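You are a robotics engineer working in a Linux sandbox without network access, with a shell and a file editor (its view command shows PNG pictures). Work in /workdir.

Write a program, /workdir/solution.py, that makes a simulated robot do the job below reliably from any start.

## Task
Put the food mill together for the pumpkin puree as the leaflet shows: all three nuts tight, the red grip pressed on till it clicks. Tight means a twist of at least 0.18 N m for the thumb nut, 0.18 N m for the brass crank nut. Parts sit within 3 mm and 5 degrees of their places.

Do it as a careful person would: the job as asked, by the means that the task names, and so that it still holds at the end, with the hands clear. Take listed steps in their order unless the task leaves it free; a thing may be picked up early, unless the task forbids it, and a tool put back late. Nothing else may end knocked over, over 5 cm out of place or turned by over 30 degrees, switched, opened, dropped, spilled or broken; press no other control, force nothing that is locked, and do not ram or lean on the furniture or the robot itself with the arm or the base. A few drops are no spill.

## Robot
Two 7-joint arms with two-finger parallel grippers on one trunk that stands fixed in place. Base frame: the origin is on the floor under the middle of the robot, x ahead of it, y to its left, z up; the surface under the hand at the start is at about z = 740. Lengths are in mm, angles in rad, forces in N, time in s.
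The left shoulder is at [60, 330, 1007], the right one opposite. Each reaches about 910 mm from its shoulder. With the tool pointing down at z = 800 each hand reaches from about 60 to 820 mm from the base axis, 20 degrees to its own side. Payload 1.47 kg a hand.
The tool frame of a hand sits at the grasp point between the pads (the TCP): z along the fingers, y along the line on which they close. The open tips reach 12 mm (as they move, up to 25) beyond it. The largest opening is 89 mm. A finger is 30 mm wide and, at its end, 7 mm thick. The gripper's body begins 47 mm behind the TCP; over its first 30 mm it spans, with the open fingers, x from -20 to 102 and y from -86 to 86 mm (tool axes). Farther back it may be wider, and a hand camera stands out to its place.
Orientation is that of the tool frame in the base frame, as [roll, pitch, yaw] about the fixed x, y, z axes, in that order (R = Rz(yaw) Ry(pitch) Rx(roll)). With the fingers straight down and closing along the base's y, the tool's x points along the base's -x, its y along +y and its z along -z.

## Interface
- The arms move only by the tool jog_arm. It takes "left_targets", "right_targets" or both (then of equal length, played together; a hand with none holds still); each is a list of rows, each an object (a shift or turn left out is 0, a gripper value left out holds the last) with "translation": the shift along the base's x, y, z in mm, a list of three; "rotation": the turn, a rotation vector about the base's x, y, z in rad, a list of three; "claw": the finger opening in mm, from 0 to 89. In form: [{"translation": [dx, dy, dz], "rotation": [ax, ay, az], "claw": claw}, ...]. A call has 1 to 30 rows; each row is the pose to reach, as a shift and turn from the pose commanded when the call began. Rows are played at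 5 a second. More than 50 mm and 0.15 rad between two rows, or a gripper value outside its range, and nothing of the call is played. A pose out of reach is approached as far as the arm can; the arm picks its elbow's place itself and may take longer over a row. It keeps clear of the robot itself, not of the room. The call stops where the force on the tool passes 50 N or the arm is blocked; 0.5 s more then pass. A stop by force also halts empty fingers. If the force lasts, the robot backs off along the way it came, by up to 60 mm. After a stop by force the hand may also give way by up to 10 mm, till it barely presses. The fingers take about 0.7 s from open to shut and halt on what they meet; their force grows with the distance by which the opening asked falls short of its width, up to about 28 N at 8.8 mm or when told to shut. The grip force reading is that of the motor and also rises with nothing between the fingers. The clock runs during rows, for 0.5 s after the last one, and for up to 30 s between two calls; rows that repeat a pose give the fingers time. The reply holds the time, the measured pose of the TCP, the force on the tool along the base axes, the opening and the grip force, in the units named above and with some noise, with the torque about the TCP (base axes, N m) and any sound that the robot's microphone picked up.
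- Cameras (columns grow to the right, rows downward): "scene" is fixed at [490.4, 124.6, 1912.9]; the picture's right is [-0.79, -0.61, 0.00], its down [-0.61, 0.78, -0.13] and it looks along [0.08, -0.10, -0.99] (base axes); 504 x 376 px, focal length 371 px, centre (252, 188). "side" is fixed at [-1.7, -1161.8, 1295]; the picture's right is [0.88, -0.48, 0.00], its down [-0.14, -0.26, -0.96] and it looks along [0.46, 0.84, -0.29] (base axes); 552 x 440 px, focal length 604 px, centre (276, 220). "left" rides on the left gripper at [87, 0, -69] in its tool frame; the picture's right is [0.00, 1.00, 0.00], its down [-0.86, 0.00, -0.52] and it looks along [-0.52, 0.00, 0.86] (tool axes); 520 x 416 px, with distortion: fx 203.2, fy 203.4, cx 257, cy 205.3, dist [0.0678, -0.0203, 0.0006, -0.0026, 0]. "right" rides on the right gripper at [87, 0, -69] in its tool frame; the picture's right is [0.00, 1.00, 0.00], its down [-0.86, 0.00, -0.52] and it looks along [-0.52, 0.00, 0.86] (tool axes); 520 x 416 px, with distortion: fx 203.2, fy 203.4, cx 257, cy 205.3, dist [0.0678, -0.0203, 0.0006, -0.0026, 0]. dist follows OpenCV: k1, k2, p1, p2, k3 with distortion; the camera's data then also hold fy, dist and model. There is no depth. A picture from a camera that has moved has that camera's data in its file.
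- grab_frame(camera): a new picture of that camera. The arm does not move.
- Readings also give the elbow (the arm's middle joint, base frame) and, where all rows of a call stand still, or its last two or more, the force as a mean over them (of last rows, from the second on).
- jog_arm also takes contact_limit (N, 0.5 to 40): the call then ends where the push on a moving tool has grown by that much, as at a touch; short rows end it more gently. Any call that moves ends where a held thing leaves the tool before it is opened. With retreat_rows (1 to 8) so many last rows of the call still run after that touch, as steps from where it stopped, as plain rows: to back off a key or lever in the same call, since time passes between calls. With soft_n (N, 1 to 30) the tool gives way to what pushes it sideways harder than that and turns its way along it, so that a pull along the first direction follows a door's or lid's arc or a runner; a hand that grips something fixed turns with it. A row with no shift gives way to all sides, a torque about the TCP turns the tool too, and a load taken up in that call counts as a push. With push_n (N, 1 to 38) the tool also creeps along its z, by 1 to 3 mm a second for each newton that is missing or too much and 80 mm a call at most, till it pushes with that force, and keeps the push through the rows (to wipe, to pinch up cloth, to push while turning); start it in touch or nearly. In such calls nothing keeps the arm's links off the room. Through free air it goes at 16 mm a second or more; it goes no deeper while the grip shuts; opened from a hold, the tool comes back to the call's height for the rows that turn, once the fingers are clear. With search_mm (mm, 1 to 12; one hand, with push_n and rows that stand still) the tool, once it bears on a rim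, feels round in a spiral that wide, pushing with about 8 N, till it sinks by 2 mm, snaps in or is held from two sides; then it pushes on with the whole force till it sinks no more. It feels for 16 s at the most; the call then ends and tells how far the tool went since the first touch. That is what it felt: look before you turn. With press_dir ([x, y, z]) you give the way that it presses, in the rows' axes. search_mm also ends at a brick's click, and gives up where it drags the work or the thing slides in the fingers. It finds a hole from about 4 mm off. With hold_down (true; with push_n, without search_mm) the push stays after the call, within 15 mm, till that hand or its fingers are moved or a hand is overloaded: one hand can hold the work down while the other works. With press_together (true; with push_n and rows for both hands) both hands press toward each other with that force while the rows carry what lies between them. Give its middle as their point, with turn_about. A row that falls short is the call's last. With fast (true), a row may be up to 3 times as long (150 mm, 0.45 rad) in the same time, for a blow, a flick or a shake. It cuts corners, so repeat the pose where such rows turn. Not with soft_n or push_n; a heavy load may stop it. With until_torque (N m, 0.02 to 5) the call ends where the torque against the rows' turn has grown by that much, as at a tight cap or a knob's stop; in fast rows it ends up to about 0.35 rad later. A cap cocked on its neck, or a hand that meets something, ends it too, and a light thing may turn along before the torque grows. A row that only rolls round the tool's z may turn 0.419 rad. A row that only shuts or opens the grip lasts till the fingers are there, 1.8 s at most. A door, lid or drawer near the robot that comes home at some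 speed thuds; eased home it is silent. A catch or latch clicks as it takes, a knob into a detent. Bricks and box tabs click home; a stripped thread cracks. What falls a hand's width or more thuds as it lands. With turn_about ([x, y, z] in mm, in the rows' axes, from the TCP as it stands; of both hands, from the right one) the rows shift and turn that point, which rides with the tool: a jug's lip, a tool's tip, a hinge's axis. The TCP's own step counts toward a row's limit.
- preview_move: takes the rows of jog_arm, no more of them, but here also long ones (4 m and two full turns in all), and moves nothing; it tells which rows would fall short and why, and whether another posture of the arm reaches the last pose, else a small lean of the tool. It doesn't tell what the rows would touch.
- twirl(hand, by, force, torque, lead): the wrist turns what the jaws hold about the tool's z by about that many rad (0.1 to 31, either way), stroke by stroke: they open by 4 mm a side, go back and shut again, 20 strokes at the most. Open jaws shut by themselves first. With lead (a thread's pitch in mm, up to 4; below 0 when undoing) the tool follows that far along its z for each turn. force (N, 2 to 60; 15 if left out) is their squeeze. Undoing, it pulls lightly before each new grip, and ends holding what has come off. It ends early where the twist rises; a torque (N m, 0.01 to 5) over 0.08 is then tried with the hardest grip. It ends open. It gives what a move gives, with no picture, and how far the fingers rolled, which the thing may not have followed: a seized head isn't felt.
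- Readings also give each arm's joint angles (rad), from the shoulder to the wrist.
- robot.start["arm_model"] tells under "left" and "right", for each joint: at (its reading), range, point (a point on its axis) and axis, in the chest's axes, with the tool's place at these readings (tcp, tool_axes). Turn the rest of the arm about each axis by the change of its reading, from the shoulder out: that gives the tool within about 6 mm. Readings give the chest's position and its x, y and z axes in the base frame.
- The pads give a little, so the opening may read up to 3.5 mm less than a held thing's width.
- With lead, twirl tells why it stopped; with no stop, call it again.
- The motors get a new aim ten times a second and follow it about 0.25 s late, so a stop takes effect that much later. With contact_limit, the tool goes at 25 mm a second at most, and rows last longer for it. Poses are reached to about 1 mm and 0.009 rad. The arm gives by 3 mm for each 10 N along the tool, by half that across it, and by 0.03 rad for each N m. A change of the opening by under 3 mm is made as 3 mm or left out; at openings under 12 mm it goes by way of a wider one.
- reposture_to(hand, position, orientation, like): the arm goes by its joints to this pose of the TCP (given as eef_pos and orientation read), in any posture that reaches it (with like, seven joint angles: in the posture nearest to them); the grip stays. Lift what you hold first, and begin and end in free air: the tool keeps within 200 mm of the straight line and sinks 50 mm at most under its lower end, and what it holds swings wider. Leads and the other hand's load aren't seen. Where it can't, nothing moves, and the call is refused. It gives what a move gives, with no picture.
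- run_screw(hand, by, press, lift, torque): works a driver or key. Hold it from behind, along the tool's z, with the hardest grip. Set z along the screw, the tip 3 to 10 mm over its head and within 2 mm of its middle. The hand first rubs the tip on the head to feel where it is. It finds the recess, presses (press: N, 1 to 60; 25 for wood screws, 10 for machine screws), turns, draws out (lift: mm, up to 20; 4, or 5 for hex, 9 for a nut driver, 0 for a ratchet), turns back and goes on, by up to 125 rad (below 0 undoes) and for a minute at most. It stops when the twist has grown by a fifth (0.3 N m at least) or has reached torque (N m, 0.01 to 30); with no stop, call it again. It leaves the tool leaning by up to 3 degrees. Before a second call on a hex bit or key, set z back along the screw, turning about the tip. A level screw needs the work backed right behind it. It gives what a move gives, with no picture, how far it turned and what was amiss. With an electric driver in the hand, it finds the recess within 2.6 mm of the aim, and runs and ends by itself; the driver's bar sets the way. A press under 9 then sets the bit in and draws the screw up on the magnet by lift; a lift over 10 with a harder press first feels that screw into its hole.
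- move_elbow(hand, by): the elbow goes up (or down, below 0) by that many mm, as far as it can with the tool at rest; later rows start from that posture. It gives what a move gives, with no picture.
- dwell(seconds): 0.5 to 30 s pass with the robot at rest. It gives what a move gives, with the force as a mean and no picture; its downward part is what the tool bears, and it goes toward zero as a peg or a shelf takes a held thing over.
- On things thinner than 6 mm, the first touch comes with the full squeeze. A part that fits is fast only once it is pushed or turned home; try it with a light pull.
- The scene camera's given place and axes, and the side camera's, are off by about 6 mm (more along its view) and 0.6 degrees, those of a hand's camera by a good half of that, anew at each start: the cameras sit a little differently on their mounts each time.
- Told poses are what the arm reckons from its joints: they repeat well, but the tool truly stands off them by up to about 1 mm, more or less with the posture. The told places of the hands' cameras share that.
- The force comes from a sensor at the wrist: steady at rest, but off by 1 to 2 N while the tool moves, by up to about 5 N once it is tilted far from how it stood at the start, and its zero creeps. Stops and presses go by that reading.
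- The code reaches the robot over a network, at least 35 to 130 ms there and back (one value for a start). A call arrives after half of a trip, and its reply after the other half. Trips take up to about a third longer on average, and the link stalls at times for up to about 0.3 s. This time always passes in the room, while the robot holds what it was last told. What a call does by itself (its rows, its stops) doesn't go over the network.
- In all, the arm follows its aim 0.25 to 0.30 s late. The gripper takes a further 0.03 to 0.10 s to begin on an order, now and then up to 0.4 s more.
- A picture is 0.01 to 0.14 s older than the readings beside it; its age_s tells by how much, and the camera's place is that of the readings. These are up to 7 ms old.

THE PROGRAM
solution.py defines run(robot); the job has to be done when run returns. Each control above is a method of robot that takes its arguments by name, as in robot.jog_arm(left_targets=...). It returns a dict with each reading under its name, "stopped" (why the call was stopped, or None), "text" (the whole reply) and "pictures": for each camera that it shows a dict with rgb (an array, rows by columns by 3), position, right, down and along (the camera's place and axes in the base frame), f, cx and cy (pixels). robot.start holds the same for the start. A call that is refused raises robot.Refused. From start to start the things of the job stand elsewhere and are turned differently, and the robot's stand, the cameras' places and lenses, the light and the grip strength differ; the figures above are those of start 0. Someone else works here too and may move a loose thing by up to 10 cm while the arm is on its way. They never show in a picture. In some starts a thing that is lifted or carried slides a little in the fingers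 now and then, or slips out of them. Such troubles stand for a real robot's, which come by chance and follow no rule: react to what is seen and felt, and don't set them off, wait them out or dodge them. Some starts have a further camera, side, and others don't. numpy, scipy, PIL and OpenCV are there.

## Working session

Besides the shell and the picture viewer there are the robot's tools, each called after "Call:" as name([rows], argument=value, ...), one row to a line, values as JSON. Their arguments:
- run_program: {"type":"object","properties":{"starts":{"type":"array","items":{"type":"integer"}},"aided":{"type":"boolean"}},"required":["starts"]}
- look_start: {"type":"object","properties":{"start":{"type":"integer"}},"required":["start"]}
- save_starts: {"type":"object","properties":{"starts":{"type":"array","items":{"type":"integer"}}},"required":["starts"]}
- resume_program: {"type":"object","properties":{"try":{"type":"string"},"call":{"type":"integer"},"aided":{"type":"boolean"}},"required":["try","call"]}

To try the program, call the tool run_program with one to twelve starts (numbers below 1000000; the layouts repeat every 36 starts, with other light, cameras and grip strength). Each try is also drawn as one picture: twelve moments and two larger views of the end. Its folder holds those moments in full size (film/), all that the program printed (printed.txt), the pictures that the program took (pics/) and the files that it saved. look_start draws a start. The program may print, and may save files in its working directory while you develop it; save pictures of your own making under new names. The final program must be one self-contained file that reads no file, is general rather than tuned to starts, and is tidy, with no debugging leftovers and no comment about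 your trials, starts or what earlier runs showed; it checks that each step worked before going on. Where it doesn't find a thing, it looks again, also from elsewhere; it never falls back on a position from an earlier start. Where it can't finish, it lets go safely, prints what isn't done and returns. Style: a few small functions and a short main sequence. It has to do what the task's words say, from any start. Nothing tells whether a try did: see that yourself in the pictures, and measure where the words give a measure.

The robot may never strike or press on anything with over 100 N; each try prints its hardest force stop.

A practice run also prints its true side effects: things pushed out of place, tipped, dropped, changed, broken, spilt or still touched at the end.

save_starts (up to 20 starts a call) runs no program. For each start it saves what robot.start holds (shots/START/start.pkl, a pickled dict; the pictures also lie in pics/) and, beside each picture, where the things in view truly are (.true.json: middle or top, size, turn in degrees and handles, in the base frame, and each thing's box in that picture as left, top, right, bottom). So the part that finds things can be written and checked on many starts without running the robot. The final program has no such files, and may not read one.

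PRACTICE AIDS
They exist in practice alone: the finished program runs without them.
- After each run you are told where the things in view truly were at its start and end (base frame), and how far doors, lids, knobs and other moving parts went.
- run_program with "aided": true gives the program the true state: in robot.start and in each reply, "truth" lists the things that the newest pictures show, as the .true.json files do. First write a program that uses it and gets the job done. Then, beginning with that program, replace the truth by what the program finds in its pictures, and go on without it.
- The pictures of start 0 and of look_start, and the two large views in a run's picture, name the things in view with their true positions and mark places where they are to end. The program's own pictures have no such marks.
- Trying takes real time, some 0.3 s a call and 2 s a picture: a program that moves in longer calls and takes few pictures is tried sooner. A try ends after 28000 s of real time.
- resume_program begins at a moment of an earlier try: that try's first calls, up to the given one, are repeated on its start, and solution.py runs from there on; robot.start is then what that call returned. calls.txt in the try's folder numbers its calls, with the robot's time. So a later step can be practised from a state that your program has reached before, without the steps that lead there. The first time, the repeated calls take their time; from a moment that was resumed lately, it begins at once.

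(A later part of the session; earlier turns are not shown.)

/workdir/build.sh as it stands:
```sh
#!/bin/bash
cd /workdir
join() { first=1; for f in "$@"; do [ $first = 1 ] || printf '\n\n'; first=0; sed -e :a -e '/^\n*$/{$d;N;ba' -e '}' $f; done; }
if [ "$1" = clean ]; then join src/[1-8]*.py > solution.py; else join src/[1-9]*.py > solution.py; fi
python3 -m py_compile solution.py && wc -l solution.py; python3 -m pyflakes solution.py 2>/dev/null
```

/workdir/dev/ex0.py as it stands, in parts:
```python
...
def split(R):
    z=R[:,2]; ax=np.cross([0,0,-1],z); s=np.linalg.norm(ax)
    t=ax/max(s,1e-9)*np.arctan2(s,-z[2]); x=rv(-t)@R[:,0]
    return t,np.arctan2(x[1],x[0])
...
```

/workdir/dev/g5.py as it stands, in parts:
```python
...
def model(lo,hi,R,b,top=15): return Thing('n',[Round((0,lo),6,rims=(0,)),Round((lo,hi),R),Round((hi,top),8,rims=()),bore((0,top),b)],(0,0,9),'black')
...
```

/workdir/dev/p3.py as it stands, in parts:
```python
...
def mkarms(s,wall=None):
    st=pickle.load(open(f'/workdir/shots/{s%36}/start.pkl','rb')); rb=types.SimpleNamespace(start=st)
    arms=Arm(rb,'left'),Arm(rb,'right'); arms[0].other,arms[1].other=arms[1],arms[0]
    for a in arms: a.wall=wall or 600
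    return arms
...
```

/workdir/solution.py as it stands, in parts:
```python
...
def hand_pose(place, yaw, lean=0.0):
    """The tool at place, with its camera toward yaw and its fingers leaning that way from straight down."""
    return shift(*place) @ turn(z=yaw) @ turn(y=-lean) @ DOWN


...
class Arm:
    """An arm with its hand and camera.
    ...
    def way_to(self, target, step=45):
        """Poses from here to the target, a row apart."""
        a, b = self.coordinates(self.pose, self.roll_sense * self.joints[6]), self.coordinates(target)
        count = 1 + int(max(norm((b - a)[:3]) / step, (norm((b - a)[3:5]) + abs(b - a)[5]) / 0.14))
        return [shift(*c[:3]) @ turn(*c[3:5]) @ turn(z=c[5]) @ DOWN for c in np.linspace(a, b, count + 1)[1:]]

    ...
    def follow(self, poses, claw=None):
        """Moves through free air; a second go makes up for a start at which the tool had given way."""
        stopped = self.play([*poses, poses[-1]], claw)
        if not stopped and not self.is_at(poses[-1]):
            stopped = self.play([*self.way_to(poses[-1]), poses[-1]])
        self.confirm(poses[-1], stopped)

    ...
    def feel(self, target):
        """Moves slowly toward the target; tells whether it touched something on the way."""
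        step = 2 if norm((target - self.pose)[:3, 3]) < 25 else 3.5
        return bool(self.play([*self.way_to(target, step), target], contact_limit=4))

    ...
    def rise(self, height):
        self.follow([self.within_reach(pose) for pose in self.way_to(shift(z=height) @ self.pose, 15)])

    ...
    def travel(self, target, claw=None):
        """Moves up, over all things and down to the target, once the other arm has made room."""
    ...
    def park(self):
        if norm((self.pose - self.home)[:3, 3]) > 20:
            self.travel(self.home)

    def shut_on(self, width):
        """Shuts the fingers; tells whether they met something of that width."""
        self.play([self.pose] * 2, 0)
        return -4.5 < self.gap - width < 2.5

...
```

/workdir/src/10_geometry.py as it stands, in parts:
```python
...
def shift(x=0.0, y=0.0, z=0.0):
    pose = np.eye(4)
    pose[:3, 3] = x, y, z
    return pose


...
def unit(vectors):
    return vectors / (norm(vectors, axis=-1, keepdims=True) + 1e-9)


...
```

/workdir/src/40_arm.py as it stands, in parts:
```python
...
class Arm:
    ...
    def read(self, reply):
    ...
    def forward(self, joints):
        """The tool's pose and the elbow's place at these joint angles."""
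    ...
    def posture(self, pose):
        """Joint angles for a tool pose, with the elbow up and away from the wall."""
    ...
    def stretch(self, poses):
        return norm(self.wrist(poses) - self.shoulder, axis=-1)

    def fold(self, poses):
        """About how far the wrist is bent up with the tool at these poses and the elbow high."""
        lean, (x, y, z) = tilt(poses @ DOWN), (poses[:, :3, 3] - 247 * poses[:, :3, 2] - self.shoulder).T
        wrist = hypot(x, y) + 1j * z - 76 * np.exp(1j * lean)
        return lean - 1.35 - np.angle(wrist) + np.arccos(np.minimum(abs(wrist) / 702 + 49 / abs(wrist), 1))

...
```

```bash
cd /workdir && show() { awk '/> assemble red grip/{g=1} g&&/> insert/{h=1} h{print} h&&/(= insert|FAILED in insert)/{exit}' runs/$1/log.txt | grep -v "load match" | sed -E "s/T \[[^]]*\] //; s/ w[0-9]+ / /; s/\{'contact_limit': 4\}/CL/; s/ q \[[^]]*\] Ey [-0-9.]+//; s/\[\"stopped in row.*/STOP/; s/ +/ /g" | cut -c1-170; }; show 037_start84; echo; show 037_start83 | head -42
```

```text
 659 t1015 > insert 
 660 t1016 . r 4 [449.9 6.7 868.3] [161.3 10.1 129.3] F [0.6, 0.1, -0.5] g 27.5 
 661 t1019 . r rep [638.6 -32.3 963.6] [-179.8 -72. 11.5] F [0.6, 0.2, -1.0] g 27.5 
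 662 t1020 . r 2 [639.4 -32.8 956.2] [179.9 -72. 11.9] F [0.8, 0.4, -0.2] g 27.5 
 663 t1020 look right
 663 t1020 = refit_load from [-34.2 -0.2 32.1] moved [-0.2 -0.3 -0.2] [-0. -0.7 -0.3] red grip [658.8 -28.2 934.7] y87.1 t0.7
 663 t1020 = refit_mill True m0.64/245 bowl [675.4 62.5 806. ] y-91.9 t0.0
 663 t1020 = refit_part True m0.55/73 crank [661.8 5.3 875.9] y-93.8 t0.2
 664 t1025 . r 11 CL [639.4 -31.9 936.3] [179.7 -72.7 11.1] F [0.2, 0.2, -0.6] g 27.5 
 665 t1025 look right
 665 t1025 = refit_load from [-34.3 -0.5 31.9] moved [-0.1 -0.2 -0.2] [ 0. -0.1 0.2] red grip [659. -27.5 915. ] y86.0 t0.2
 665 t1025 = refit_mill True m0.63/247 bowl [675.2 62.3 806. ] y-92.0 t0.0
 665 t1025 = refit_part True m0.61/62 crank [661.7 5.5 875.9] y-93.9 t0.1
 666 t1027 . r 2 [640. -31.1 937.5] [-179.2 -73.1 10. ] F [0.5, 0.2, 0.1] g 27.5 
 667 t1029 . r 10 CL [641. -32.7 927.9] [-179.4 -73. 10.1] F [0.7, -0.3, 0.3] g 27.5 STOP
 667 t1029 > pass_rim above 10.6
 668 t1030 . r 2 [638.6 -30.9 929.6] [179.4 -72.6 11.7] F [0.6, 0.4, -0.6] g 27.5 
 669 t1031 . r 5 CL [640.1 -31.7 927.9] [179.5 -73.1 11.6] F [0.3, 0.5, 0.6] g 27.5 STOP
 670 t1034 . r 12 {'push_n': 4} [640.7 -31. 927.7] [179.6 -73.4 11.4] F [0.8, 0.7, 4.2] g 27.5 
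 671 t1035 . r 2 [639. -36.8 930. ] [179.8 -72.5 11.3] F [0.7, -0.1, -0.6] g 27.5 
 672 t1037 . r 5 CL [639.7 -37.1 928.1] [-179.9 -73. 10.8] F [0.5, 0.0, 0.3] g 27.5 STOP
 673 t1040 . r 12 {'push_n': 4} [640. -36. 927.8] [-179.1 -73.5 10.1] F [1.0, 1.5, 3.3] g 27.5 
 674 t1041 . r 2 [640.2 -27.9 928.5] [179.8 -72.4 11.1] F [0.4, -0.3, 0.1] g 27.5 
 675 t1042 . r 4 CL [640.5 -28.1 928.1] [-180. -72.8 10.9] F [0.4, -0.1, 0.3] g 27.5 STOP
 676 t1045 . r 12 {'push_n': 4} [640.5 -26.7 928. ] [-179.3 -73.2 10.3] F [0.4, 1.5, 2.9] g 27.5 
 677 t1046 . r 2 [642.3 -33.1 928.3] [179.2 -72.5 11.6] F [0.8, -0.1, 0.1] g 27.5 
 678 t1048 . r 4 CL [642.7 -32.7 928.1] [179.4 -73. 11.4] F [0.8, 0.1, 0.7] g 27.5 STOP
 679 t1051 . r 12 {'push_n': 4} [643.1 -31.4 927.7] [179.7 -73.4 11.1] F [0.4, 0.4, 3.7] g 27.5 
 680 t1052 . r 2 [637.2 -33.1 929.3] [179.7 -72.4 11.1] F [0.9, -0.2, -0.4] g 27.5 
 681 t1053 . r 5 CL [637.6 -32.1 928.2] [179.7 -72.7 11. ] F [0.7, -0.1, 0.7] g 27.5 STOP
 682 t1056 . r 12 {'push_n': 4} [637.2 -31.1 927.8] [-179.8 -73.2 10.6] F [0.4, 1.4, 3.2] g 27.5 
 683 t1057 . r 2 [641.5 -37.5 929. ] [-179.7 -72.4 10.6] F [0.8, 0.3, -0.4] g 27.5 
 684 t1058 . r 5 CL [642.7 -37.2 928.1] [-179.5 -72.7 10.3] F [0.4, -0.2, 0.5] g 27.5 STOP
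 685 t1062 . r 12 {'push_n': 4} [642.8 -36.3 927.8] [-178.9 -73.1 9.8] F [0.9, 1.0, 3.7] g 27.5 
 686 t1062 . r 2 [637.1 -37. 930.1] [179.7 -72.4 11.1] F [1.0, -0.1, -0.5] g 27.5 
 687 t1064 . r 5 CL [637.6 -36.6 928. ] [179.7 -73. 11. ] F [0.4, -0.4, 0.6] g 27.5 STOP
 688 t1067 . r 12 {'push_n': 4} [637.7 -35.6 927.5] [-179.7 -73.5 10.6] F [0.6, 1.2, 3.1] g 27.5 
 689 t1068 . r 2 [642.1 -28. 928.2] [179.1 -72.3 11.6] F [0.5, -0.2, 1.0] g 27.5 
 690 t1070 . r 4 CL [643.8 -27.9 927.8] [-179.5 -73.1 10.3] F [0.7, 0.0, 0.1] g 27.5 STOP
 691 t1073 . r 12 {'push_n': 4} [644. -26.7 927.6] [-179.1 -73.5 9.9] F [1.1, 0.9, 3.4] g 27.5 
 692 t1074 . r 2 [637.2 -28.4 928.9] [179.9 -72.4 10.8] F [1.0, 0.0, 0.0] g 27.5 
 693 t1075 . r 5 CL [637.9 -27.4 922.6] [179.8 -73. 11. ] F [0.3, -0.1, -0.5] g 27.5 
 693 t1075 = pass_rim True above 5.3
 694 t1077 . r 8 CL [638.8 -27.3 913.6] [180. -73.3 10.7] F [0.7, -0.2, 0.7] g 27.5 STOP
 694 t1077 = lower True above -3.7
 694 t1077 > caught 
 695 t1079 . r 3 [638.8 -30.2 915.2] [179.9 -73.3 10.8] F [0.7, -0.1, -0.4] g 27.5 
 696 t1080 . r 3 [638.9 -24.9 915.1] [180. -73.3 10.7] F [0.2, 0.1, -0.6] g 27.5 
 697 t1081 . r 3 [638.6 -27. 914.2] [180. -73.3 10.7] F [0.7, -0.1, -0.4] g 27.5 
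 697 t1081 = caught False red grip
 698 t1082 . r 4 [639. -27.3 950.4] [179.9 -73.3 10.8] F [0.8, -0.1, -0.5] g 27.5 
 699 t1082 look right
 699 t1082 = refit_load from [-34.4 -0.7 31.7] moved [0. 0.3 0.3] [-0. 0.4 -0.2] red grip [659. -23.1 929.2] y85.9 t0.8
 699 t1082 = refit_mill True m0.66/238 bowl [675.3 62.3 806. ] y-92.0 t0.0
 699 t1082 = refit_part True m0.41/45 crank [665.9 4.4 876. ] y-84.6 t0.1
 700 t1086 . r 11 CL [650.1 -36.1 936.9] [-179.2 -72.5 19.6] F [0.5, 0.1, -0.7] g 27.5 
 701 t1086 look right
 701 t1086 = refit_load from [-34.4 -0.3 32. ] moved [ 0.2 0. -0. ] [0. 0.1 0. ] red grip [668.8 -28.7 915.6] y95.6 t0.1
 701 t1086 = refit_mill True m0.64/256 bowl [675.2 62.4 806. ] y-91.9 t0.0
 701 t1086 = refit_part True m0.53/48 crank [668.3 5.8 875.9] y-81.3 t0.1
 702 t1089 . r 2 [655.3 -35.2 937.2] [-179.5 -72.5 22.9] F [0.7, 0.1, -0.1] g 27.5 
 703 t1091 . r 9 CL [655.5 -36.5 915.1] [-179.5 -72.9 22.7] F [0.8, 0.2, 0.1] g 27.5 STOP
 703 t1091 = lower True above -2.2
 703 t1091 > caught 
 704 t1092 . r 3 [656.1 -38. 916. ] [-179.2 -72.9 22.5] F [0.6, 1.0, -0.5] g 27.5 
 705 t1093 . r 3 [655.5 -34.7 916.7] [-180. -72.9 23. ] F [1.3, -2.2, -0.1] g 27.5 
 706 t1095 . r 3 [655.3 -36.3 915.6] [-179.4 -72.9 22.6] F [0.5, 0.1, 0.7] g 27.5 
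 706 t1095 = caught True red grip
 707 t1096 . r 4 [655.4 -36.5 915.5] [-179.5 -72.9 22.7] F [0.6, 0.2, -0.3] g 45.5 
 708 t1098 . r 5 [655.8 -36. 960.9] [-179.5 -72.9 22.6] F [0.5, -0.2, -0.8] g 45.5 
 709 t1098 look right
 709 t1098 = refit_mill True m0.69/273 bowl [675.2 62.6 806. ] y-91.9 t0.0
 709 t1098 = refit_part True m0.68/102 crank [668.5 6.1 876. ] y-80.5 t0.3
 709 t1098 = refit_part True m0.67/61 red grip [673.8 -26.7 896.3] y-80.5 t0.3
 709 t1098 = sits True red grip
 709 t1098 = insert 

 659 t1007 > insert 
 660 t1009 . r 9 [ 400.2 207.4 1099.9] [ 166.1 18.3 -178.9] F [0.4, -0.4, 0.4] g 28.1 
 661 t1012 . r rep [492.2 43. 963.6] [138.8 -6.2 103.4] F [-0.3, -0.4, 0.2] g 28.1 
 662 t1016 . r rep [ 591.3 -135. 963.5] [-179.6 -63.9 12.5] F [-0.2, 0.0, 0.5] g 28.1 
 663 t1017 . r 2 [ 590.5 -134.3 958.8] [-179.6 -64. 12.1] F [0.1, -0.4, 0.4] g 28.1 
 664 t1017 look right
 664 t1017 = refit_load from [-32.3 -0.2 36.1] moved [-0.9 -0.2 -0.5] [-0. -0.5 -0. ] red grip [ 607.6 -129.9 934.4] y177.5 t0.5
 664 t1017 = refit_mill True m0.53/276 bowl [622.9 -38.5 806. ] y-91.0 t0.0
 664 t1017 = refit_part True m0.53/46 crank [609.7 -96.2 876. ] y-93.6 t0.1
 665 t1021 . r 11 CL [ 590.4 -133.2 939.7] [-178.7 -64.5 10.4] F [-0.1, -0.3, 0.1] g 28.1 
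 666 t1021 look right
 666 t1021 = refit_load from [-33.1 -0.4 35.7] moved [ 0.2 0.1 -0.4] [ 0. -0.4 0.2] red grip [ 607.7 -129. 915.8] y176.5 t0.5
 666 t1021 = refit_mill True m0.52/262 bowl [623.1 -38. 806. ] y-91.0 t0.0
 666 t1021 = refit_part True m0.53/45 crank [610.3 -96.2 875.9] y-92.5 t0.1
 667 t1023 . r 2 [ 591.3 -133.9 939.1] [-179.3 -64.6 12. ] F [-0.3, 0.0, 0.6] g 28.1 
 668 t1025 . r 9 CL [ 592.1 -134. 931. ] [-179.4 -65. 12. ] F [-0.1, -0.6, 1.3] g 28.1 STOP
 668 t1025 > pass_rim above 11.2
 669 t1026 . r 2 [ 590.9 -133.4 933.4] [179.9 -64.4 12.6] F [-0.3, -0.3, 0.5] g 28.1 
 670 t1028 . r 5 CL [ 592.3 -133.5 930.9] [-179.9 -64.8 12.4] F [0.2, 0.1, 2.1] g 28.1 STOP
 671 t1031 . r 12 {'push_n': 4} [ 592.1 -132.3 930.9] [-179.8 -64.9 12.3] F [-0.4, 0.5, 3.1] g 28.1 
 672 t1032 . r 2 [ 591.1 -138.8 932.8] [180. -64.7 12.4] F [-0.1, -0.1, 0.2] g 28.1 
 673 t1033 . r 5 CL [ 592.3 -138.4 931. ] [-179.9 -64.8 12.4] F [-0.3, -0.2, 1.0] g 28.1 STOP
 674 t1036 . r 12 {'push_n': 4} [ 591.1 -137. 931. ] [-179.4 -65. 12.4] F [-0.2, 0.8, 4.0] g 28.1 
 675 t1037 . r 2 [ 591.9 -130.5 933.2] [-179.7 -64.6 12. ] F [0.1, -0.3, 0.6] g 28.1 
 676 t1039 . r 5 CL [ 592.7 -129.1 931. ] [-180. -64.9 12.7] F [0.0, -0.4, 1.7] g 28.1 STOP
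 677 t1042 . r 12 {'push_n': 4} [ 592.8 -128.2 930.9] [-179.8 -65.1 12.6] F [0.0, 0.6, 3.0] g 28.1 
 678 t1043 . r 2 [ 594. -134.6 932.7] [-179.6 -64.3 12.4] F [-0.3, -0.1, 0.7] g 28.1 
 679 t1044 . r 5 CL [ 594.8 -133.8 930.8] [179.8 -65.3 12.3] F [-0.1, -0.4, 1.3] g 28.1 STOP
 680 t1047 . r 12 {'push_n': 4} [ 595. -133. 930.7] [-180. -65.6 12.1] F [-0.2, 0.8, 3.7] g 28.1 
 681 t1048 . r 2 [ 588.5 -134.4 932.7] [-179.3 -64.4 12. ] F [-0.3, -0.3, 0.6] g 28.1 
 682 t1050 . r 5 CL [ 589.1 -133.7 930.8] [179.5 -64.9 13. ] F [-0.2, 0.0, 1.4] g 28.1 STOP
 683 t1053 . r 12 {'push_n': 4} [ 588.7 -133.1 930.4] [179.7 -65.2 12.9] F [-0.2, 1.2, 4.2] g 28.1 
 684 t1054 . r 2 [ 594.3 -138.3 934.5] [-179.9 -64.5 12.5] F [0.2, 0.0, 0.7] g 28.1 
 685 t1056 . r 6 CL [ 594.7 -138.9 930.8] [180. -64.9 12.4] F [-0.2, -0.4, 1.8] g 28.1 STOP
 686 t1058 . r 12 {'push_n': 4} [ 594.2 -137.2 930.7] [-179.1 -64.8 11.7] F [-0.2, 1.0, 4.2] g 28.1 
 687 t1060 . r 2 [ 589. -138.9 934. ] [-179.6 -64.5 12.1] F [-0.4, 0.0, 0.4] g 28.1 
 688 t1061 . r 6 CL [ 589.3 -138.3 930.5] [-179.4 -65.1 12.2] F [-0.2, -0.3, 1.6] g 28.1 STOP
 689 t1064 . r 12 {'push_n': 4} [ 589.9 -137.4 930.3] [-179.2 -65.3 12.2] F [0.1, 0.7, 3.1] g 28.1 
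 690 t1065 . r 2 [ 593.9 -130.1 932.8] [-179.9 -64.4 12.4] F [-0.1, -0.7, 0.7] g 28.1 
 691 t1067 . r 5 CL [ 595.4 -128.8 930.5] [-179.4 -65.3 12. ] F [-0.1, -0.4, 1.4] g 28.1 STOP
 692 t1070 . r 12 {'push_n': 4} [ 595.6 -127.6 930.4] [-179.2 -65.7 11.9] F [-0.1, 1.0, 3.8] g 28.1 
 693 t1071 . r 2 [ 589.5 -129.9 933.5] [179.9 -64.5 12.6] F [-0.4, -0.2, 0.5] g 28.1 
```

```bash
cd /workdir && cat > dev/q3.py <<'EOF'
import re,glob,sys
for f in sorted(glob.glob('runs/03[0-9]_start*/log.txt')):
    prev=None; out=[]
    for l in open(f):
        m=re.search(r'^ *(\d+) .* \. ([lr]) (\S+) .*q \[([^]]*)\] Ey (\S+)',l)
        if 'REFUSED' in l: out.append(l.split()[0]+':REF'+l.split()[4][:3])
        if 'leant' in l: out.append(l.split()[0]+':LEANT')
        if m:
            q=[float(x) for x in m.group(4).split()]
            if abs(q[2])>0.55 or abs(q[4])>2.3: out.append('%s:%s%s(q3 %.1f q5 %.1f q6 %.1f Ey %d)'%(m.group(1),m.group(2),m.group(3),q[2],q[4],q[5],float(m.group(5))))
    if out: print(f[5:17],len(out),' '.join(out[:6]))
EOF
python3 dev/q3.py | cut -c1-330
```

```text
030_start47/ 3 487:REFrep 548:REFrep 606:REFrep
030_start58/ 12 664:REFrep 665:l6(q3 -0.6 q5 2.9 q6 0.2 Ey 211) 666:l2(q3 -0.6 q5 2.9 q6 0.2 Ey 209) 668:l12(q3 -0.7 q5 2.8 q6 0.3 Ey 186) 670:l2(q3 -0.7 q5 2.7 q6 0.3 Ey 186) 671:l9(q3 -0.7 q5 2.8 q6 0.3 Ey 180)
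030_start62/ 9 152:r3(q3 -0.7 q5 -0.3 q6 -0.5 Ey -213) 153:r11(q3 -0.7 q5 -0.3 q6 -0.5 Ey -211) 154:r2(q3 -0.7 q5 -0.3 q6 -0.5 Ey -208) 155:r5(q3 -0.7 q5 -0.3 q6 -0.5 Ey -208) 156:r16(q3 -0.7 q5 -0.3 q6 -0.5 Ey -206) 157:r6(q3 -0.7 q5 -0.3 q6 -0.5 Ey -207)
030_start68/ 12 376:r3(q3 -0.7 q5 -0.5 q6 -0.4 Ey -176) 377:r9(q3 -0.7 q5 -0.4 q6 -0.4 Ey -170) 378:r1(q3 -0.7 q5 -0.4 q6 -0.4 Ey -177) 380:r2(q3 -0.7 q5 -0.4 q6 -0.4 Ey -175) 381:r11(q3 -0.7 q5 -0.4 q6 -0.4 Ey -171) 382:r2(q3 -0.7 q5 -0.4 q6 -0.4 Ey -172)
032_start47/ 4 178:rrep(q3 -0.0 q5 -2.4 q6 0.3 Ey -342) 179:r2(q3 -0.1 q5 -2.6 q6 0.3 Ey -332) 180:r4(q3 -0.1 q5 -2.6 q6 0.3 Ey -332) 181:r5(q3 0.0 q5 -2.4 q6 0.2 Ey -380)
032_start49/ 23 60:REFrep 61:REFrep 62:l6(q3 0.0 q5 -2.4 q6 -0.8 Ey 345) 62:REFrep 63:REFrep 64:l2(q3 -0.8 q5 -2.1 q6 -1.2 Ey 258)
032_start50/ 13 547:l2(q3 -0.7 q5 -1.5 q6 -1.3 Ey 195) 548:l2(q3 -0.7 q5 -1.5 q6 -1.3 Ey 196) 549:l3(q3 -0.6 q5 -1.6 q6 -1.2 Ey 203) 549:REFrep 550:l17(q3 -1.3 q5 -0.4 q6 -0.5 Ey 46) 551:l3(q3 -1.2 q5 -0.3 q6 -0.6 Ey 35)
032_start62/ 4 56:r13(q3 0.9 q5 0.9 q6 -0.3 Ey -437) 57:r4(q3 0.8 q5 0.9 q6 -0.2 Ey -430) 58:r2(q3 0.9 q5 0.9 q6 -0.2 Ey -430) 59:r3(q3 0.7 q5 1.0 q6 -0.1 Ey -408)
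033_start49/ 8 1:l2(q3 -2.3 q5 -1.9 q6 -1.3 Ey 127) 2:lmov(q3 -2.8 q5 -2.5 q6 -0.7 Ey 254) 3:l2(q3 -2.7 q5 -2.6 q6 -0.9 Ey 231) 4:l2(q3 -2.5 q5 -2.6 q6 -1.1 Ey 221) 5:l2(q3 -2.5 q5 -2.7 q6 -1.3 Ey 215) 6:l2(q3 -2.4 q5 -2.7 q6 -1.3 Ey 216)
034_start58/ 9 86:REFrep 87:r11(q3 0.9 q5 -0.2 q6 -0.2 Ey -283) 88:r4(q3 2.0 q5 -0.2 q6 -0.7 Ey -162) 89:r4(q3 2.0 q5 -0.2 q6 -0.7 Ey -165) 90:r5(q3 1.4 q5 -0.4 q6 -0.6 Ey -204) 91:r2(q3 1.0 q5 -0.6 q6 -0.4 Ey -256)
034_start62/ 6 59:REFrep 60:r7(q3 1.0 q5 0.1 q6 -0.3 Ey -278) 61:r4(q3 2.2 q5 -0.1 q6 -0.7 Ey -148) 62:r4(q3 2.2 q5 -0.1 q6 -0.7 Ey -148) 63:r5(q3 1.9 q5 0.1 q6 -0.6 Ey -217) 64:r2(q3 1.2 q5 -0.5 q6 -0.5 Ey -235)
035_start50/ 1 76:REFrep
035_start58/ 5 72:r4(q3 0.6 q5 0.7 q6 -0.3 Ey -269) 74:r14(q3 0.7 q5 0.5 q6 -0.5 Ey -285) 75:r4(q3 0.7 q5 0.5 q6 -0.5 Ey -285) 76:r5(q3 0.9 q5 0.5 q6 -0.4 Ey -308) 77:r3(q3 1.4 q5 0.3 q6 -0.2 Ey -318)
035_start62/ 6 59:REFrep 60:r7(q3 1.0 q5 0.1 q6 -0.3 Ey -273) 61:r4(q3 2.2 q5 -0.1 q6 -0.7 Ey -147) 62:r4(q3 2.2 q5 -0.1 q6 -0.7 Ey -147) 63:r5(q3 1.9 q5 0.0 q6 -0.6 Ey -215) 64:r2(q3 1.2 q5 -0.5 q6 -0.5 Ey -233)
036_start47/ 3 727:l3(q3 0.6 q5 -1.6 q6 0.1 Ey 286) 729:l17(q3 0.6 q5 -2.1 q6 0.4 Ey 314) 730:l2(q3 0.6 q5 -2.1 q6 0.4 Ey 314)
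036_start62/ 3 264:r13(q3 0.9 q5 0.9 q6 -0.3 Ey -437) 265:r4(q3 0.8 q5 0.9 q6 -0.2 Ey -428) 266:r3(q3 0.7 q5 1.0 q6 -0.1 Ey -406)
037_start78/ 8 638:l4(q3 1.0 q5 2.0 q6 -0.5 Ey 429) 638:REFrep 639:LEANT 639:l21(q3 1.7 q5 1.9 q6 -1.2 Ey 231) 640:l4(q3 1.8 q5 1.9 q6 -1.3 Ey 225) 640:REFrep
037_start83/ 10 719:REFrep 720:REFrep 721:r8(q3 1.4 q5 1.6 q6 -1.1 Ey -278) 722:r7(q3 1.4 q5 1.6 q6 -1.1 Ey -278) 723:r30(q3 1.2 q5 1.3 q6 -1.1 Ey -265) 724:r30(q3 1.0 q5 1.1 q6 -1.1 Ey -245)
037_start85/ 18 505:REFrep 506:r4(q3 -0.2 q5 2.6 q6 0.0 Ey -241) 507:r2(q3 -0.2 q5 2.6 q6 0.0 Ey -238) 509:r2(q3 -0.3 q5 2.7 q6 0.1 Ey -233) 510:r9(q3 -0.4 q5 2.6 q6 0.1 Ey -224) 511:r1(q3 -0.3 q5 2.6 q6 0.1 Ey -230)
```

```bash
cd /workdir && f() { grep -E "^ *($2) " runs/$1/log.txt | grep -E "REFUSED| \. [lr] |> |plan_carry" | sed -E "s/F \[[^]]*\] T \[[^]]*\] //; s/ w[0-9]+ / /; s/\{'contact_limit': 4\}/CL/;  s/\[\"stopped in row.*/STOP/; s/ +/ /g" | cut -c1-230; echo; }; f 037_start83 "71[6-9]|72[0-9]"; f 037_start85 "50[2-9]"; f 030_start47 "48[6-9]"; f 035_start62 "5[7-9]|6[0-5]"; f 036_start62 "26[2-7]"; grep -n -i -m3 "refus" runs/037_start83/calls.txt | cut -c1-400; sed -n 720,724p runs/037_start83/calls.txt | cut -c1-300
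```

```text
 716 t1104 . r 3 [ 592.5 -134. 917.8] [179.5 -62.7 13.2] g 28.1 q [ 0.5 0.3 0. 2.5 0.3 -0.8 -0.1] Ey -264.0 
 717 t1106 . r 4 [ 592.9 -133.9 953. ] [179.5 -62.7 13.3] g 28.1 q [ 0.5 0.2 -0. 2.5 0.4 -0.7 -0.2] Ey -275.7 
 718 t1107 . l 4 [ 310.2 329.5 1059.9] [179.9 0.1 0.2] g 88.8 q [ 0. -0.8 0. 2.4 0. 1.5 0. ] Ey 330.0 
 718 t1107 > set_down 
 719 t1108 . r 2 [ 591.8 -134. 964. ] [179.5 -62.7 13.2] g 28.1 q [ 0.5 0.2 -0. 2.5 0.4 -0.7 -0.2] Ey -280.0 
 719 t1108 REFUSED reposture_to it found no way there; nothing moved
 720 t1112 . r 14 [500.9 31.4 965.3] [137.5 -9.3 99. ] g 28.1 q [ 0.7 0.3 0.4 1.9 2.1 -0.6 -3.1] Ey -233.2 
 720 t1112 REFUSED reposture_to it found no way there; nothing moved
 721 t1113 . r 8 [488.9 51.2 964.9] [138.9 -3.5 106.9] g 28.1 q [-0. 0.8 1.4 1.8 1.6 -1.1 -3.1] Ey -278.9 ['right hand out of reach, approached as far as the arm can: row 2 (row 2: joint 7 at its end (1 is at the shoulder); short 
 722 t1114 . r 7 [488.9 51.1 965. ] [138.9 -3.5 106.8] g 28.1 q [-0. 0.8 1.4 1.8 1.6 -1.1 -3.1] Ey -278.9 ['right hand out of reach, approached as far as the arm can: row 1 (row 1: joint 7 at its end (1 is at the shoulder); short 
 723 t1121 . r 30 CL [489.2 50.6 861.1] [138.9 -3.5 106.8] g 27.8 q [ 0.1 0.9 1.2 2. 1.3 -1.1 -2.8] Ey -265.0 
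 724 t1126 . r 30 CL [488.9 50.9 777.9] [139. -3.5 106.8] g 28.1 q [ 0.1 1. 1. 2. 1.1 -1.1 -2.6] Ey -245.8 STOP
 725 t1128 . r 4 [488.3 51.9 778.6] [138.9 -3.5 106.8] g 45.5 q [ 0.2 1. 1. 2. 1.1 -1.1 -2.6] Ey -245.0 
 726 t1130 . r 4 [488.3 51.7 874.4] [138.9 -3.5 106.8] g 45.5 q [ 0.1 0.9 1.2 2. 1.3 -1.1 -2.8] Ey -266.2 
 726 t1130 REFUSED reposture_to it found no way there; nothing moved
 727 t1134 . r 20 [ 310.4 -330.2 1060.2] [-179.8 0.2 0.2] g 45.5 q [-1.5 0.8 2.2 2.1 2.5 -1.6 -2.2] Ey -518.1 
 728 t1140 . r rep [ 542.2 -143.5 981.8] [179.9 -25.9 0.1] g 45.5 q [ 0.3 -0.1 0.1 2.3 -0.3 0.6 0.6] Ey -319.0 
 729 t1141 . r 2 [ 541.5 -143.2 956.1] [180. -25.5 0. ] g 88.8 q [ 0.3 -0.1 0.1 2.3 -0.3 0.5 0.7] Ey -316.2 

 502 t762 . r 2 [ 802.6 -143.5 768.5] [-179.5 -55.6 74.4] g 25.9 q [-0. 1.3 0.2 0.9 1. 1. -1.9] Ey -332.0 
 502 t762 > insert 
 503 t764 . r 5 [ 802.3 -143.5 909.9] [-179.6 -55.6 74.5] g 25.9 q [-0.1 1. 0.2 1. 0.9 1.1 -1.7] Ey -336.0 
 504 t766 . r rep [709.5 -85.5 911. ] [-179.3 -51.8 55. ] g 25.7 q [ 0.2 0.5 0.1 1.7 1.3 0.5 -1.8] Ey -288.0 
 505 t767 . r rep [655.3 -51. 942.2] [180. -52.6 43.5] g 25.7 q [ 0.4 0.3 0.1 1.9 1.6 0.2 -1.8] Ey -267.8 
 505 t767 REFUSED reposture_to it found no way there; nothing moved
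 506 t769 . r 4 [598.5 -15.5 944.7] [-179.5 -55.6 31.8] g 25.7 q [ 0.8 0.3 -0.2 1.9 2.6 0. -2.5] Ey -241.7 
 507 t770 . r 2 [598.7 -16.6 937.3] [-179.6 -55.6 31.8] g 25.7 q [ 0.8 0.3 -0.2 1.9 2.6 0. -2.6] Ey -238.8 
 509 t772 . r 2 [602.6 -20.5 919. ] [-178.8 -55.4 30.6] g 25.7 q [ 0.8 0.3 -0.3 1.9 2.7 0.1 -2.6] Ey -233.3 

 486 t765 . l 2 [769.5 291.3 780.6] [173.1 11.3 83.8] g 24.9 q [-0. 1. 0. 1.1 0.2 1. 1.3] Ey 332.9 
 486 t765 > insert 
 487 t767 . l 4 [769.2 291.4 876.3] [173.1 11.3 83.8] g 24.9 q [-0. 0.9 0. 1. 0.2 1.1 1.4] Ey 332.9 
 487 t767 REFUSED reposture_to it found no way there; nothing moved
 488 t772 . l 25 [614. -71.2 941.2] [-179.9 0.2 -90.1] g 24.9 q [ 0.4 0.9 0.5 0.8 -0.4 1.5 -0.8] Ey 200.2 
 489 t774 . l 2 [613.6 -71.3 935. ] [-180. 0.2 -90. ] g 24.9 q [ 0.4 0.9 0.5 0.8 -0.4 1.5 -0.8] Ey 201.1 

 57 t118 . r 2 [ 534.7 -241.9 836.6] [-179.7 24.1 4.8] g 12.0 q [ 0.2 0.5 -0. 1.7 0. 1.4 0.1] Ey -295.9 
 58 t120 . r 4 [ 534.9 -241.8 932.2] [-179.9 24.2 4.7] g 12.0 q [ 0.2 0.4 -0. 1.6 0. 1.6 0.1] Ey -300.8 
 59 t122 . r rep [ 474. -136.1 934.5] [-172.2 -10.5 16.9] g 12.0 q [ 0.3 -0.1 0.1 2.3 0.2 0.7 -0. ] Ey -321.1 
 59 t122 REFUSED reposture_to it found no way there; nothing moved
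 60 t124 . r 7 [413.4 -30.6 912. ] [-180. -46.1 30.3] g 12.0 q [-0.3 -0.2 1. 2.8 0.1 -0.3 0.2] Ey -273.9 
 61 t126 . r 4 [413.7 -28.6 804.7] [-179.9 -46. 30.2] g 12.0 q [-1.5 -0.6 2.2 2.8 -0.1 -0.7 0.6] Ey -147.1 
 62 t127 . r 4 [413.6 -28.6 804.9] [-179.9 -46. 30.2] g 29.9 q [-1.5 -0.5 2.2 2.8 -0.1 -0.7 0.6] Ey -147.1 
 63 t129 . r 5 [379.4 -48.5 842.9] [-179.9 -46. 30.2] g 29.9 q [-1.1 -0.3 1.9 2.9 0. -0.6 0.4] Ey -215.0 
 63 t129 > locate paddle
 64 t130 . r 2 [380. -49. 886.4] [-179.9 -45.7 30.2] g 29.9 q [-0.5 -0.5 1.2 2.9 -0.5 -0.5 0.9] Ey -233.9 
 65 t133 . r rep [ 309.9 -330.9 1060.1] [179.8 0. -0.1] g 30.4 q [ 0. -0.8 0. 2.4 -0. 1.5 0. ] Ey -330.1 

 262 t434 . r 5 [ 890.5 -331.3 796.3] [-179.8 -55.8 14.5] g 0.0 q [-0.2 1.2 0.4 1.1 1. -0. -1.4] Ey -363.9 
 263 t436 . r 13 CL [ 890.6 -332. 782.1] [-179.7 -55.8 14.5] g 0.0 q [-0.2 1.3 0.5 1. 0.9 -0. -1.5] Ey -364.9 STOP
 264 t440 . r 13 {'push_n': 4} [ 843.9 -344.3 781.6] [-180. -56.2 14.7] g 0.0 q [-0.5 1.3 0.9 1.3 0.9 -0.3 -1.8] Ey -437.0 
 265 t441 . r 4 [ 842.8 -344.7 808.4] [-179.8 -55.8 14.6] g 0.0 q [-0.5 1.2 0.8 1.4 0.9 -0.2 -1.7] Ey -428.9 
 265 t441 > locate second thumb nut
 266 t442 . r 3 [ 842.5 -344.2 862.6] [-179.8 -55.8 14.6] g 0.0 q [-0.4 1. 0.7 1.4 1. -0.1 -1.6] Ey -406.0 
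 267 t445 . r rep [ 749.6 -410.8 941.6] [179.7 -41.7 0.1] g 0.0 q [-0.1 0.4 0.1 1.9 0.4 0.1 -0.5] Ey -350.9 

720 1111.6 s jog_arm
721 1113.2 s jog_arm
722 1114.0 s jog_arm
723 1120.6 s jog_arm
724 1126.5 s jog_arm
```

```bash
cd /workdir && cat dev/p3.py | head -30; cat > dev/r1.py <<'EOF'
exec(open('/workdir/dev/p3.py').read().split("if __name__")[0])
def P(p,o):
    M=shift(*p); M[:3,:3]=Rotation.from_euler('xyz',o,degrees=True).as_matrix(); return M
C=[(1,13,[655.3,-51,942.2],[180,-52.6,43.5],[0.4,0.3,0.1,1.9,1.6,0.2,-1.8],[598.5,-15.5,944.7],[-179.5,-55.6,31.8]),
(1,11,[591.8,-134,964],[179.5,-62.7,13.2],[0.5,0.2,0,2.5,0.4,-0.7,-0.2],[500.9,31.4,965.3],[137.5,-9.3,99]),
(0,6,[623.8,389.2,868.5],[174.7,-34.7,9],[-0.8,0.6,1,1.9,2,-0.5,-2.1],[619.8,-70,968.9],[163.7,40.1,82.3]),
(0,11,[769.2,291.4,876.3],[173.1,11.3,83.8],[0,0.9,0,1,0.2,1.1,1.4],[614,-71.2,941.2],[180,0,-90]),
(1,26,[474,-136.1,934.5],[-172.2,-10.5,16.9],[0.3,-0.1,0.1,2.3,0.2,0.7,0],[413.4,-30.6,912],[-180,-46.1,30.3])]
if __name__=='__main__':
  for i,s,p,o,q,p2,o2 in C:
    arm=mkarms(s,560)[i]; arm.pose=P(p,o); arm.joints=np.array(q,float); T=P(p2,o2)
    j=arm.posture(T); tools=np.array([arm.forward(x)[0] for x in np.linspace(arm.joints,j,15)])
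    a,b=tools[0,:3,3],tools[-1,:3,3]; d=norm(np.cross(tools[:,:3,3]-a,unit(b-a)),axis=1).max()
    print(j,'err',norm((tools[-1]-T)[:3,3]).round(1),'dev %.0f sink %.0f'%(d,tools[[0,-1],2,3].min()-tools[:,2,3].min()),'stretch',arm.stretch(T).round(),'fold',arm.fold(T[None]))
  print(arm.model['range'])
EOF
export OMP_NUM_THREADS=1; python3 dev/r1.py
```

```text
exec(open('/workdir/dev/lib.py').read())
def mkarms(s,wall=None):
    st=pickle.load(open(f'/workdir/shots/{s%36}/start.pkl','rb')); rb=types.SimpleNamespace(start=st)
    arms=Arm(rb,'left'),Arm(rb,'right'); arms[0].other,arms[1].other=arms[1],arms[0]
    for a in arms: a.wall=wall or 600
    return arms
if __name__=='__main__':
    V=views_of('024',40,[434,436,439]); restore(V[439]); arms=mkarms(40,596)
    part=CRANK; views=[V[434],V[436]]
    sweep=Sweep(views,(part.place[:2]-90,part.place[:2]+90),known())
    hold=HOLDS[part]; ground=Ground(known(part)); floor=max(apply(part.pose,part.points)[:,2].min(),TABLE)
    G,C=map(np.array,zip(*hold.grasps(part.pose,floor))); H=part.pose@G; goal=SEATS[part].pose
    cl=sweep.clutter(apply(H,hand_points(hold.opening)[0]),floor); a=arms[0]
    e1=effort(a,H,ground,hold.opening,40); e2=effort(a,H@APPROACH,ground,hold.opening,40); e3=effort(a,goal@G,ground,hold.opening,46)
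    for i in range(len(G)): print(G[i][:3,3].round(0),'%.2f cl %.2f e %.2f %.2f %.2f'%(C[i],cl[i],e1[i],e2[i],e3[i]), np.degrees(twist(G[i]@DOWN)).round())
[ 0.47  0.29  0.01  2.31 -0.15 -0.42  0.1 ] err 0.0 dev 60 sink 0 stretch 377.0 fold [0.42]
[ 0.68  0.04 -0.01  2.25 -1.07  0.26 -0.02] err 0.0 dev 28 sink 12 stretch 367.0 fold [0.02]
[0.48 0.43 0.05 1.68 0.87 0.63 1.44] err 0.0 dev 111 sink 0 stretch 510.0 fold [-0.19]
[ 0.63  0.87 -0.    0.82 -0.    1.44 -0.94] err 0.0 dev 31 sink 0 stretch 634.0 fold [-1.44]
[ 0.99 -0.06  0.01  2.72  0.94 -0.42 -0.55] err 0.0 dev 42 sink 0 stretch 236.0 fold [0.36]
[[-3.05  3.05]
 [-2.02  2.06]
 [-3.05  3.05]
 [-0.05  3.16]
 [-3.05  3.05]
 [-1.66  3.11]
 [-3.05  3.05]]
```

```bash
cd /workdir && cat > dev/rep_main.py <<'EOF'


def P(p,o):
    M=shift(*p); M[:3,:3]=Rotation.from_euler('xyz',o,degrees=True).as_matrix(); return M
C=[(1,13,[655.3,-51,942.2],[180,-52.6,43.5],[0.4,0.3,0.1,1.9,1.6,0.2,-1.8],[598.5,-15.5,944.7],[-179.5,-55.6,31.8]),
(1,11,[591.8,-134,964],[179.5,-62.7,13.2],[0.5,0.2,0,2.5,0.4,-0.7,-0.2],[500.9,31.4,965.3],[137.5,-9.3,99]),
(1,26,[474,-136.1,934.5],[-172.2,-10.5,16.9],[0.3,-0.1,0.1,2.3,0.2,0.7,0],[413.4,-30.6,912],[-180,-46.1,30.3]),
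(0,11,[769.2,291.4,876.3],[173.1,11.3,83.8],[0,0.9,0,1,0.2,1.1,1.4],[614,-71.2,941.2],[180,0,-90]),
(0,6,[623.8,389.2,868.5],[174.7,-34.7,9],[-0.8,0.6,1,1.9,2,-0.5,-2.1],[619.8,-70,968.9],[163.7,40.1,82.3])]
def run(robot):
    np.set_printoptions(precision=2,suppress=True)
    arms = left, right = Arm(robot, 'left'), Arm(robot, 'right')
    left.other, right.other = right, left
    for a in arms: a.wall=560; a.park()
    def rep(arm,T,like):
        try:
            kw={} if like is None else dict(like=list(map(float,like)))
            r=robot.reposture_to(hand=arm.side, position=T[:3,3].tolist(), orientation=Rotation.from_matrix(T[:3,:3]).as_euler('xyz').tolist(),**kw)
            arm.read(r); return 'ok %s t%.1f'%(arm.joints,r['time'])
        except robot.Refused as e: return 'REF '+str(e)[:60]
    for i,s,p,o,q,p2,o2 in C:
        arm=arms[i]; S,T=P(p,o),P(p2,o2); print('CASE',p)
        def start():
            rep(arm,shift(z=120)@S,arm.posture(shift(z=120)@S)); return rep(arm,S,q)
        print(' start',start())
        j=arm.posture(T); r=rep(arm,T,j); print(' like',j,r)
        if r.startswith('REF'):
            r=rep(arm,T,None); print(' nolike',r)
            if not r.startswith('REF'): print(' start',start())
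            way=arm.way_to(T)
            for W in way[len(way)//4::max(len(way)//4,1)]+[T]:
                j=arm.posture(W); print('  step',W[:3,3],j,rep(arm,W,j))
        print(' home',rep(arm,arm.home,arm.posture(arm.home)))
EOF
./build.sh clean; cat dev/rep_main.py >> solution.py
```

```text
1785 solution.py
```

Call:
run_program(starts=[13], aided=true)

```text
start 13: the program ran to its end; ended at 61 s after 24 calls; force stops 0; side effects: none; picture: runs/038_start13/film.png
truly, at the start (base frame, mm): food mill bowl middle [627.0, 14.0, 806.0], turned -90.0 degrees; sieve disc middle [663.0, 227.0, 750.0], turned -75.0 degrees; mill paddle middle [470.0, -242.0, 802.0], turned -146.0 degrees; bearing sleeve middle [584.0, -269.0, 771.0], turned -48.0 degrees; cross bar middle [726.0, 412.0, 758.0], turned -2.0 degrees; mill crank middle [526.0, 419.0, 752.0], turned -179.0 degrees; thumb nut middle [705.0, -199.0, 755.0], turned 146.0 degrees; thumb nut middle [792.0, -250.0, 747.0], turned 93.0 degrees; brass crank nut middle [894.0, -245.0, 747.0], turned 118.0 degrees; crank grip middle [463.0, 139.0, 753.0], turned 128.0 degrees; mill parts board middle [579.0, -230.0, 750.0], turned -98.0 degrees; clear panel cover middle [605.0, -395.0, 768.0], turned 0.0 degrees
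truly, at the end (base frame, mm): food mill bowl middle [627.0, 14.0, 806.0], turned -90.0 degrees; sieve disc middle [663.0, 227.0, 750.0], turned -75.0 degrees; mill paddle middle [470.0, -242.0, 802.0], turned -146.0 degrees; bearing sleeve middle [584.0, -269.0, 771.0], turned -48.0 degrees; cross bar middle [726.0, 412.0, 758.0], turned -2.0 degrees; mill crank middle [526.0, 419.0, 752.0], turned -179.0 degrees; thumb nut middle [705.0, -199.0, 755.0], turned 146.0 degrees; thumb nut middle [792.0, -250.0, 747.0], turned 93.0 degrees; brass crank nut middle [894.0, -245.0, 747.0], turned 118.0 degrees; crank grip middle [463.0, 139.0, 753.0], turned 128.0 degrees; clear panel cover middle [605.0, -395.0, 768.0], turned 0.0 degrees; mill parts board middle [579.0, -230.0, 750.0], turned -98.0 degrees
CASE [655.3, -51, 942.2]
 start ok [ 0.37  0.34  0.11  1.92  1.63  0.21 -1.84] t13.3
 like [ 0.47  0.29  0.01  2.31 -0.15 -0.42  0.1 ] ok [ 0.41  0.29  0.09  2.31 -0.08 -0.42  0.02] t16.4
 home ok [ 0.   -0.8  -0.    2.42 -0.    1.51 -0.  ] t19.6
CASE [591.8, -134, 964]
 start ok [ 0.48  0.17  0.02  2.52  0.42 -0.67 -0.21] t24.5
 like [ 0.68  0.04 -0.01  2.25 -1.07  0.26 -0.02] ok [ 0.68  0.04 -0.01  2.25 -1.07  0.26 -0.03] t27.1
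 home ok [ 0.   -0.8  -0.    2.43  0.    1.51  0.  ] t29.4
CASE [474, -136.1, 934.5]
 start ok [ 0.4  -0.13 -0.    2.34  0.17  0.74 -0.03] t32.4
 like [ 0.99 -0.06  0.01  2.72  0.94 -0.42 -0.55] ok [ 0.97 -0.07  0.03  2.73  0.91 -0.42 -0.53] t34.6
 home ok [ 0.   -0.8  -0.    2.43 -0.    1.51 -0.  ] t37.7
CASE [769.2, 291.4, 876.3]
 start ok [-0.02  0.89  0.03  1.02  0.21  1.14  1.39] t42.4
 like [ 0.63  0.87  0.    0.83  0.    1.44 -0.94] ok [ 0.62  0.87  0.01  0.84 -0.01  1.43 -0.94] t45.9
 home ok [ 0.01 -0.79 -0.01  2.42 -0.01  1.51  0.01] t48.7
CASE [623.8, 389.2, 868.5]
 start ok [-0.84  0.58  1.03  1.95  1.92 -0.49 -2.05] t53.9
 like [0.48 0.43 0.05 1.68 0.87 0.63 1.44] ok [0.47 0.44 0.07 1.68 0.86 0.63 1.44] t58.9
 home ok [-0.   -0.8  -0.    2.43  0.    1.51 -0.  ] t61.4
```

```bash
cd /workdir && python3 - <<'EOF'
s=open('dev/rep_main.py').read()
s=s.replace("    def rep(arm,T,like):","""    right.travel(hand_pose((705,-199,900),0),45); right.follow(right.way_to(hand_pose((705,-199,800),0))); right.feel(hand_pose((705,-199,775),0)); print(right.shut_on(25.2)); right.rise(150); right.park()
    def rep(arm,T,like):""").replace("in C:","in C[:3]*2:")
open('dev/rep_main2.py','w').write(s)
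EOF
./build.sh clean; cat dev/rep_main2.py >> solution.py
```

```text
1785 solution.py
```

Call:
run_program(starts=[13], aided=true)

```text
start 13: the program ran to its end; ended at 81 s after 55 calls; force stops 0; side effects: ml nut0 is still touched; picture: runs/039_start13/film.png
truly, at the start (base frame, mm): food mill bowl middle [627.0, 14.0, 806.0], turned -90.0 degrees; sieve disc middle [663.0, 227.0, 750.0], turned -75.0 degrees; mill paddle middle [470.0, -242.0, 802.0], turned -146.0 degrees; bearing sleeve middle [584.0, -269.0, 771.0], turned -48.0 degrees; cross bar middle [726.0, 412.0, 758.0], turned -2.0 degrees; mill crank middle [526.0, 419.0, 752.0], turned -179.0 degrees; thumb nut middle [705.0, -199.0, 755.0], turned 146.0 degrees; thumb nut middle [792.0, -250.0, 747.0], turned 93.0 degrees; brass crank nut middle [894.0, -245.0, 747.0], turned 118.0 degrees; crank grip middle [463.0, 139.0, 753.0], turned 128.0 degrees; mill parts board middle [579.0, -230.0, 750.0], turned -98.0 degrees; clear panel cover middle [605.0, -395.0, 768.0], turned 0.0 degrees
truly, at the end (base frame, mm): food mill bowl middle [627.0, 14.0, 806.0], turned -90.0 degrees; sieve disc middle [663.0, 227.0, 750.0], turned -75.0 degrees; mill paddle middle [470.0, -242.0, 802.0], turned -146.0 degrees; bearing sleeve middle [584.0, -269.0, 771.0], turned -48.0 degrees; cross bar middle [726.0, 412.0, 758.0], turned -2.0 degrees; mill crank middle [526.0, 419.0, 752.0], turned -179.0 degrees; thumb nut middle [426.0, -24.0, 898.0], turned 168.0 degrees; thumb nut middle [792.0, -250.0, 747.0], turned 93.0 degrees; brass crank nut middle [894.0, -245.0, 747.0], turned 118.0 degrees; crank grip middle [463.0, 139.0, 753.0], turned 128.0 degrees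; mill parts board middle [579.0, -230.0, 750.0], turned -98.0 degrees; clear panel cover middle [605.0, -395.0, 768.0], turned 0.0 degrees
2.31 -0.14 -0.42  0.09] t46.6
 home ok [ 0.   -0.8  -0.    2.42 -0.    1.51  0.  ] t50.0
CASE [591.8, -134, 964]
 start ok [ 0.46  0.18  0.05  2.52  0.42 -0.67 -0.21] t55.4
 like [ 0.68  0.04 -0.01  2.25 -1.07  0.26 -0.02] REF it found no way there; nothing moved
 nolike REF it found no way there; nothing moved
  step [563.9  -83.11 964.26] [ 0.73  0.14 -0.02  2.43  0.84 -0.52 -0.92] ok [ 0.7   0.14  0.01  2.44  0.83 -0.53 -0.92] t57.4
  step [542.9  -44.94 964.61] [ 0.85  0.16 -0.01  2.27  1.35 -0.46 -1.67] ok [ 0.87  0.15 -0.03  2.27  1.34 -0.45 -1.67] t59.1
  step [521.9   -6.77 964.95] [ 0.57  0.02 -0.    2.27 -1.39  0.2   0.54] REF it found no way there; nothing moved
  step [500.9  31.4 965.3] [ 0.68  0.04 -0.01  2.25 -1.07  0.26 -0.02] REF it found no way there; nothing moved
  step [500.9  31.4 965.3] [ 0.68  0.04 -0.01  2.25 -1.07  0.26 -0.02] REF it found no way there; nothing moved
 home REF it found no way there; nothing moved
CASE [474, -136.1, 934.5]
 start REF it found no way there; nothing moved
 like [ 0.99 -0.06  0.01  2.72  0.94 -0.42 -0.55] ok [ 0.95 -0.07  0.05  2.72  0.92 -0.42 -0.53] t62.5
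 home REF it found no way there; nothing moved
CASE [655.3, -51, 942.2]
 start REF it found no way there; nothing moved
 like [ 0.47  0.29  0.01  2.31 -0.15 -0.42  0.1 ] ok [ 0.45  0.28  0.05  2.31 -0.12 -0.41  0.07] t65.1
 home ok [ 0.01 -0.79 -0.    2.42 -0.    1.51  0.  ] t68.4
CASE [591.8, -134, 964]
 start ok [ 0.48  0.18  0.03  2.52  0.41 -0.68 -0.21] t73.8
 like [ 0.68  0.04 -0.01  2.25 -1.07  0.26 -0.02] REF it found no way there; nothing moved
 nolike REF it found no way there; nothing moved
  step [563.69 -83.04 964.26] [ 0.73  0.14 -0.02  2.44  0.84 -0.53 -0.92] ok [ 0.72  0.14 -0.01  2.44  0.84 -0.53 -0.93] t75.8
  step [542.76 -44.89 964.61] [ 0.85  0.16 -0.01  2.27  1.34 -0.46 -1.66] ok [ 0.89  0.15 -0.05  2.27  1.35 -0.45 -1.67] t77.5
  step [521.83  -6.75 964.95] [ 0.57  0.02 -0.    2.27 -1.4   0.2   0.54] REF it found no way there; nothing moved
  step [500.9  31.4 965.3] [ 0.68  0.04 -0.01  2.25 -1.07  0.26 -0.02] REF it found no way there; nothing moved
  step [500.9  31.4 965.3] [ 0.68  0.04 -0.01  2.25 -1.07  0.26 -0.02] REF it found no way there; nothing moved
 home REF it found no way there; nothing moved
CASE [474, -136.1, 934.5]
 start REF it found no way there; nothing moved
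 like [ 0.99 -0.06  0.01  2.72  0.94 -0.42 -0.55] ok [ 0.96 -0.06  0.04  2.72  0.93 -0.42 -0.54] t80.8
 home REF it found no way there; nothing moved
```

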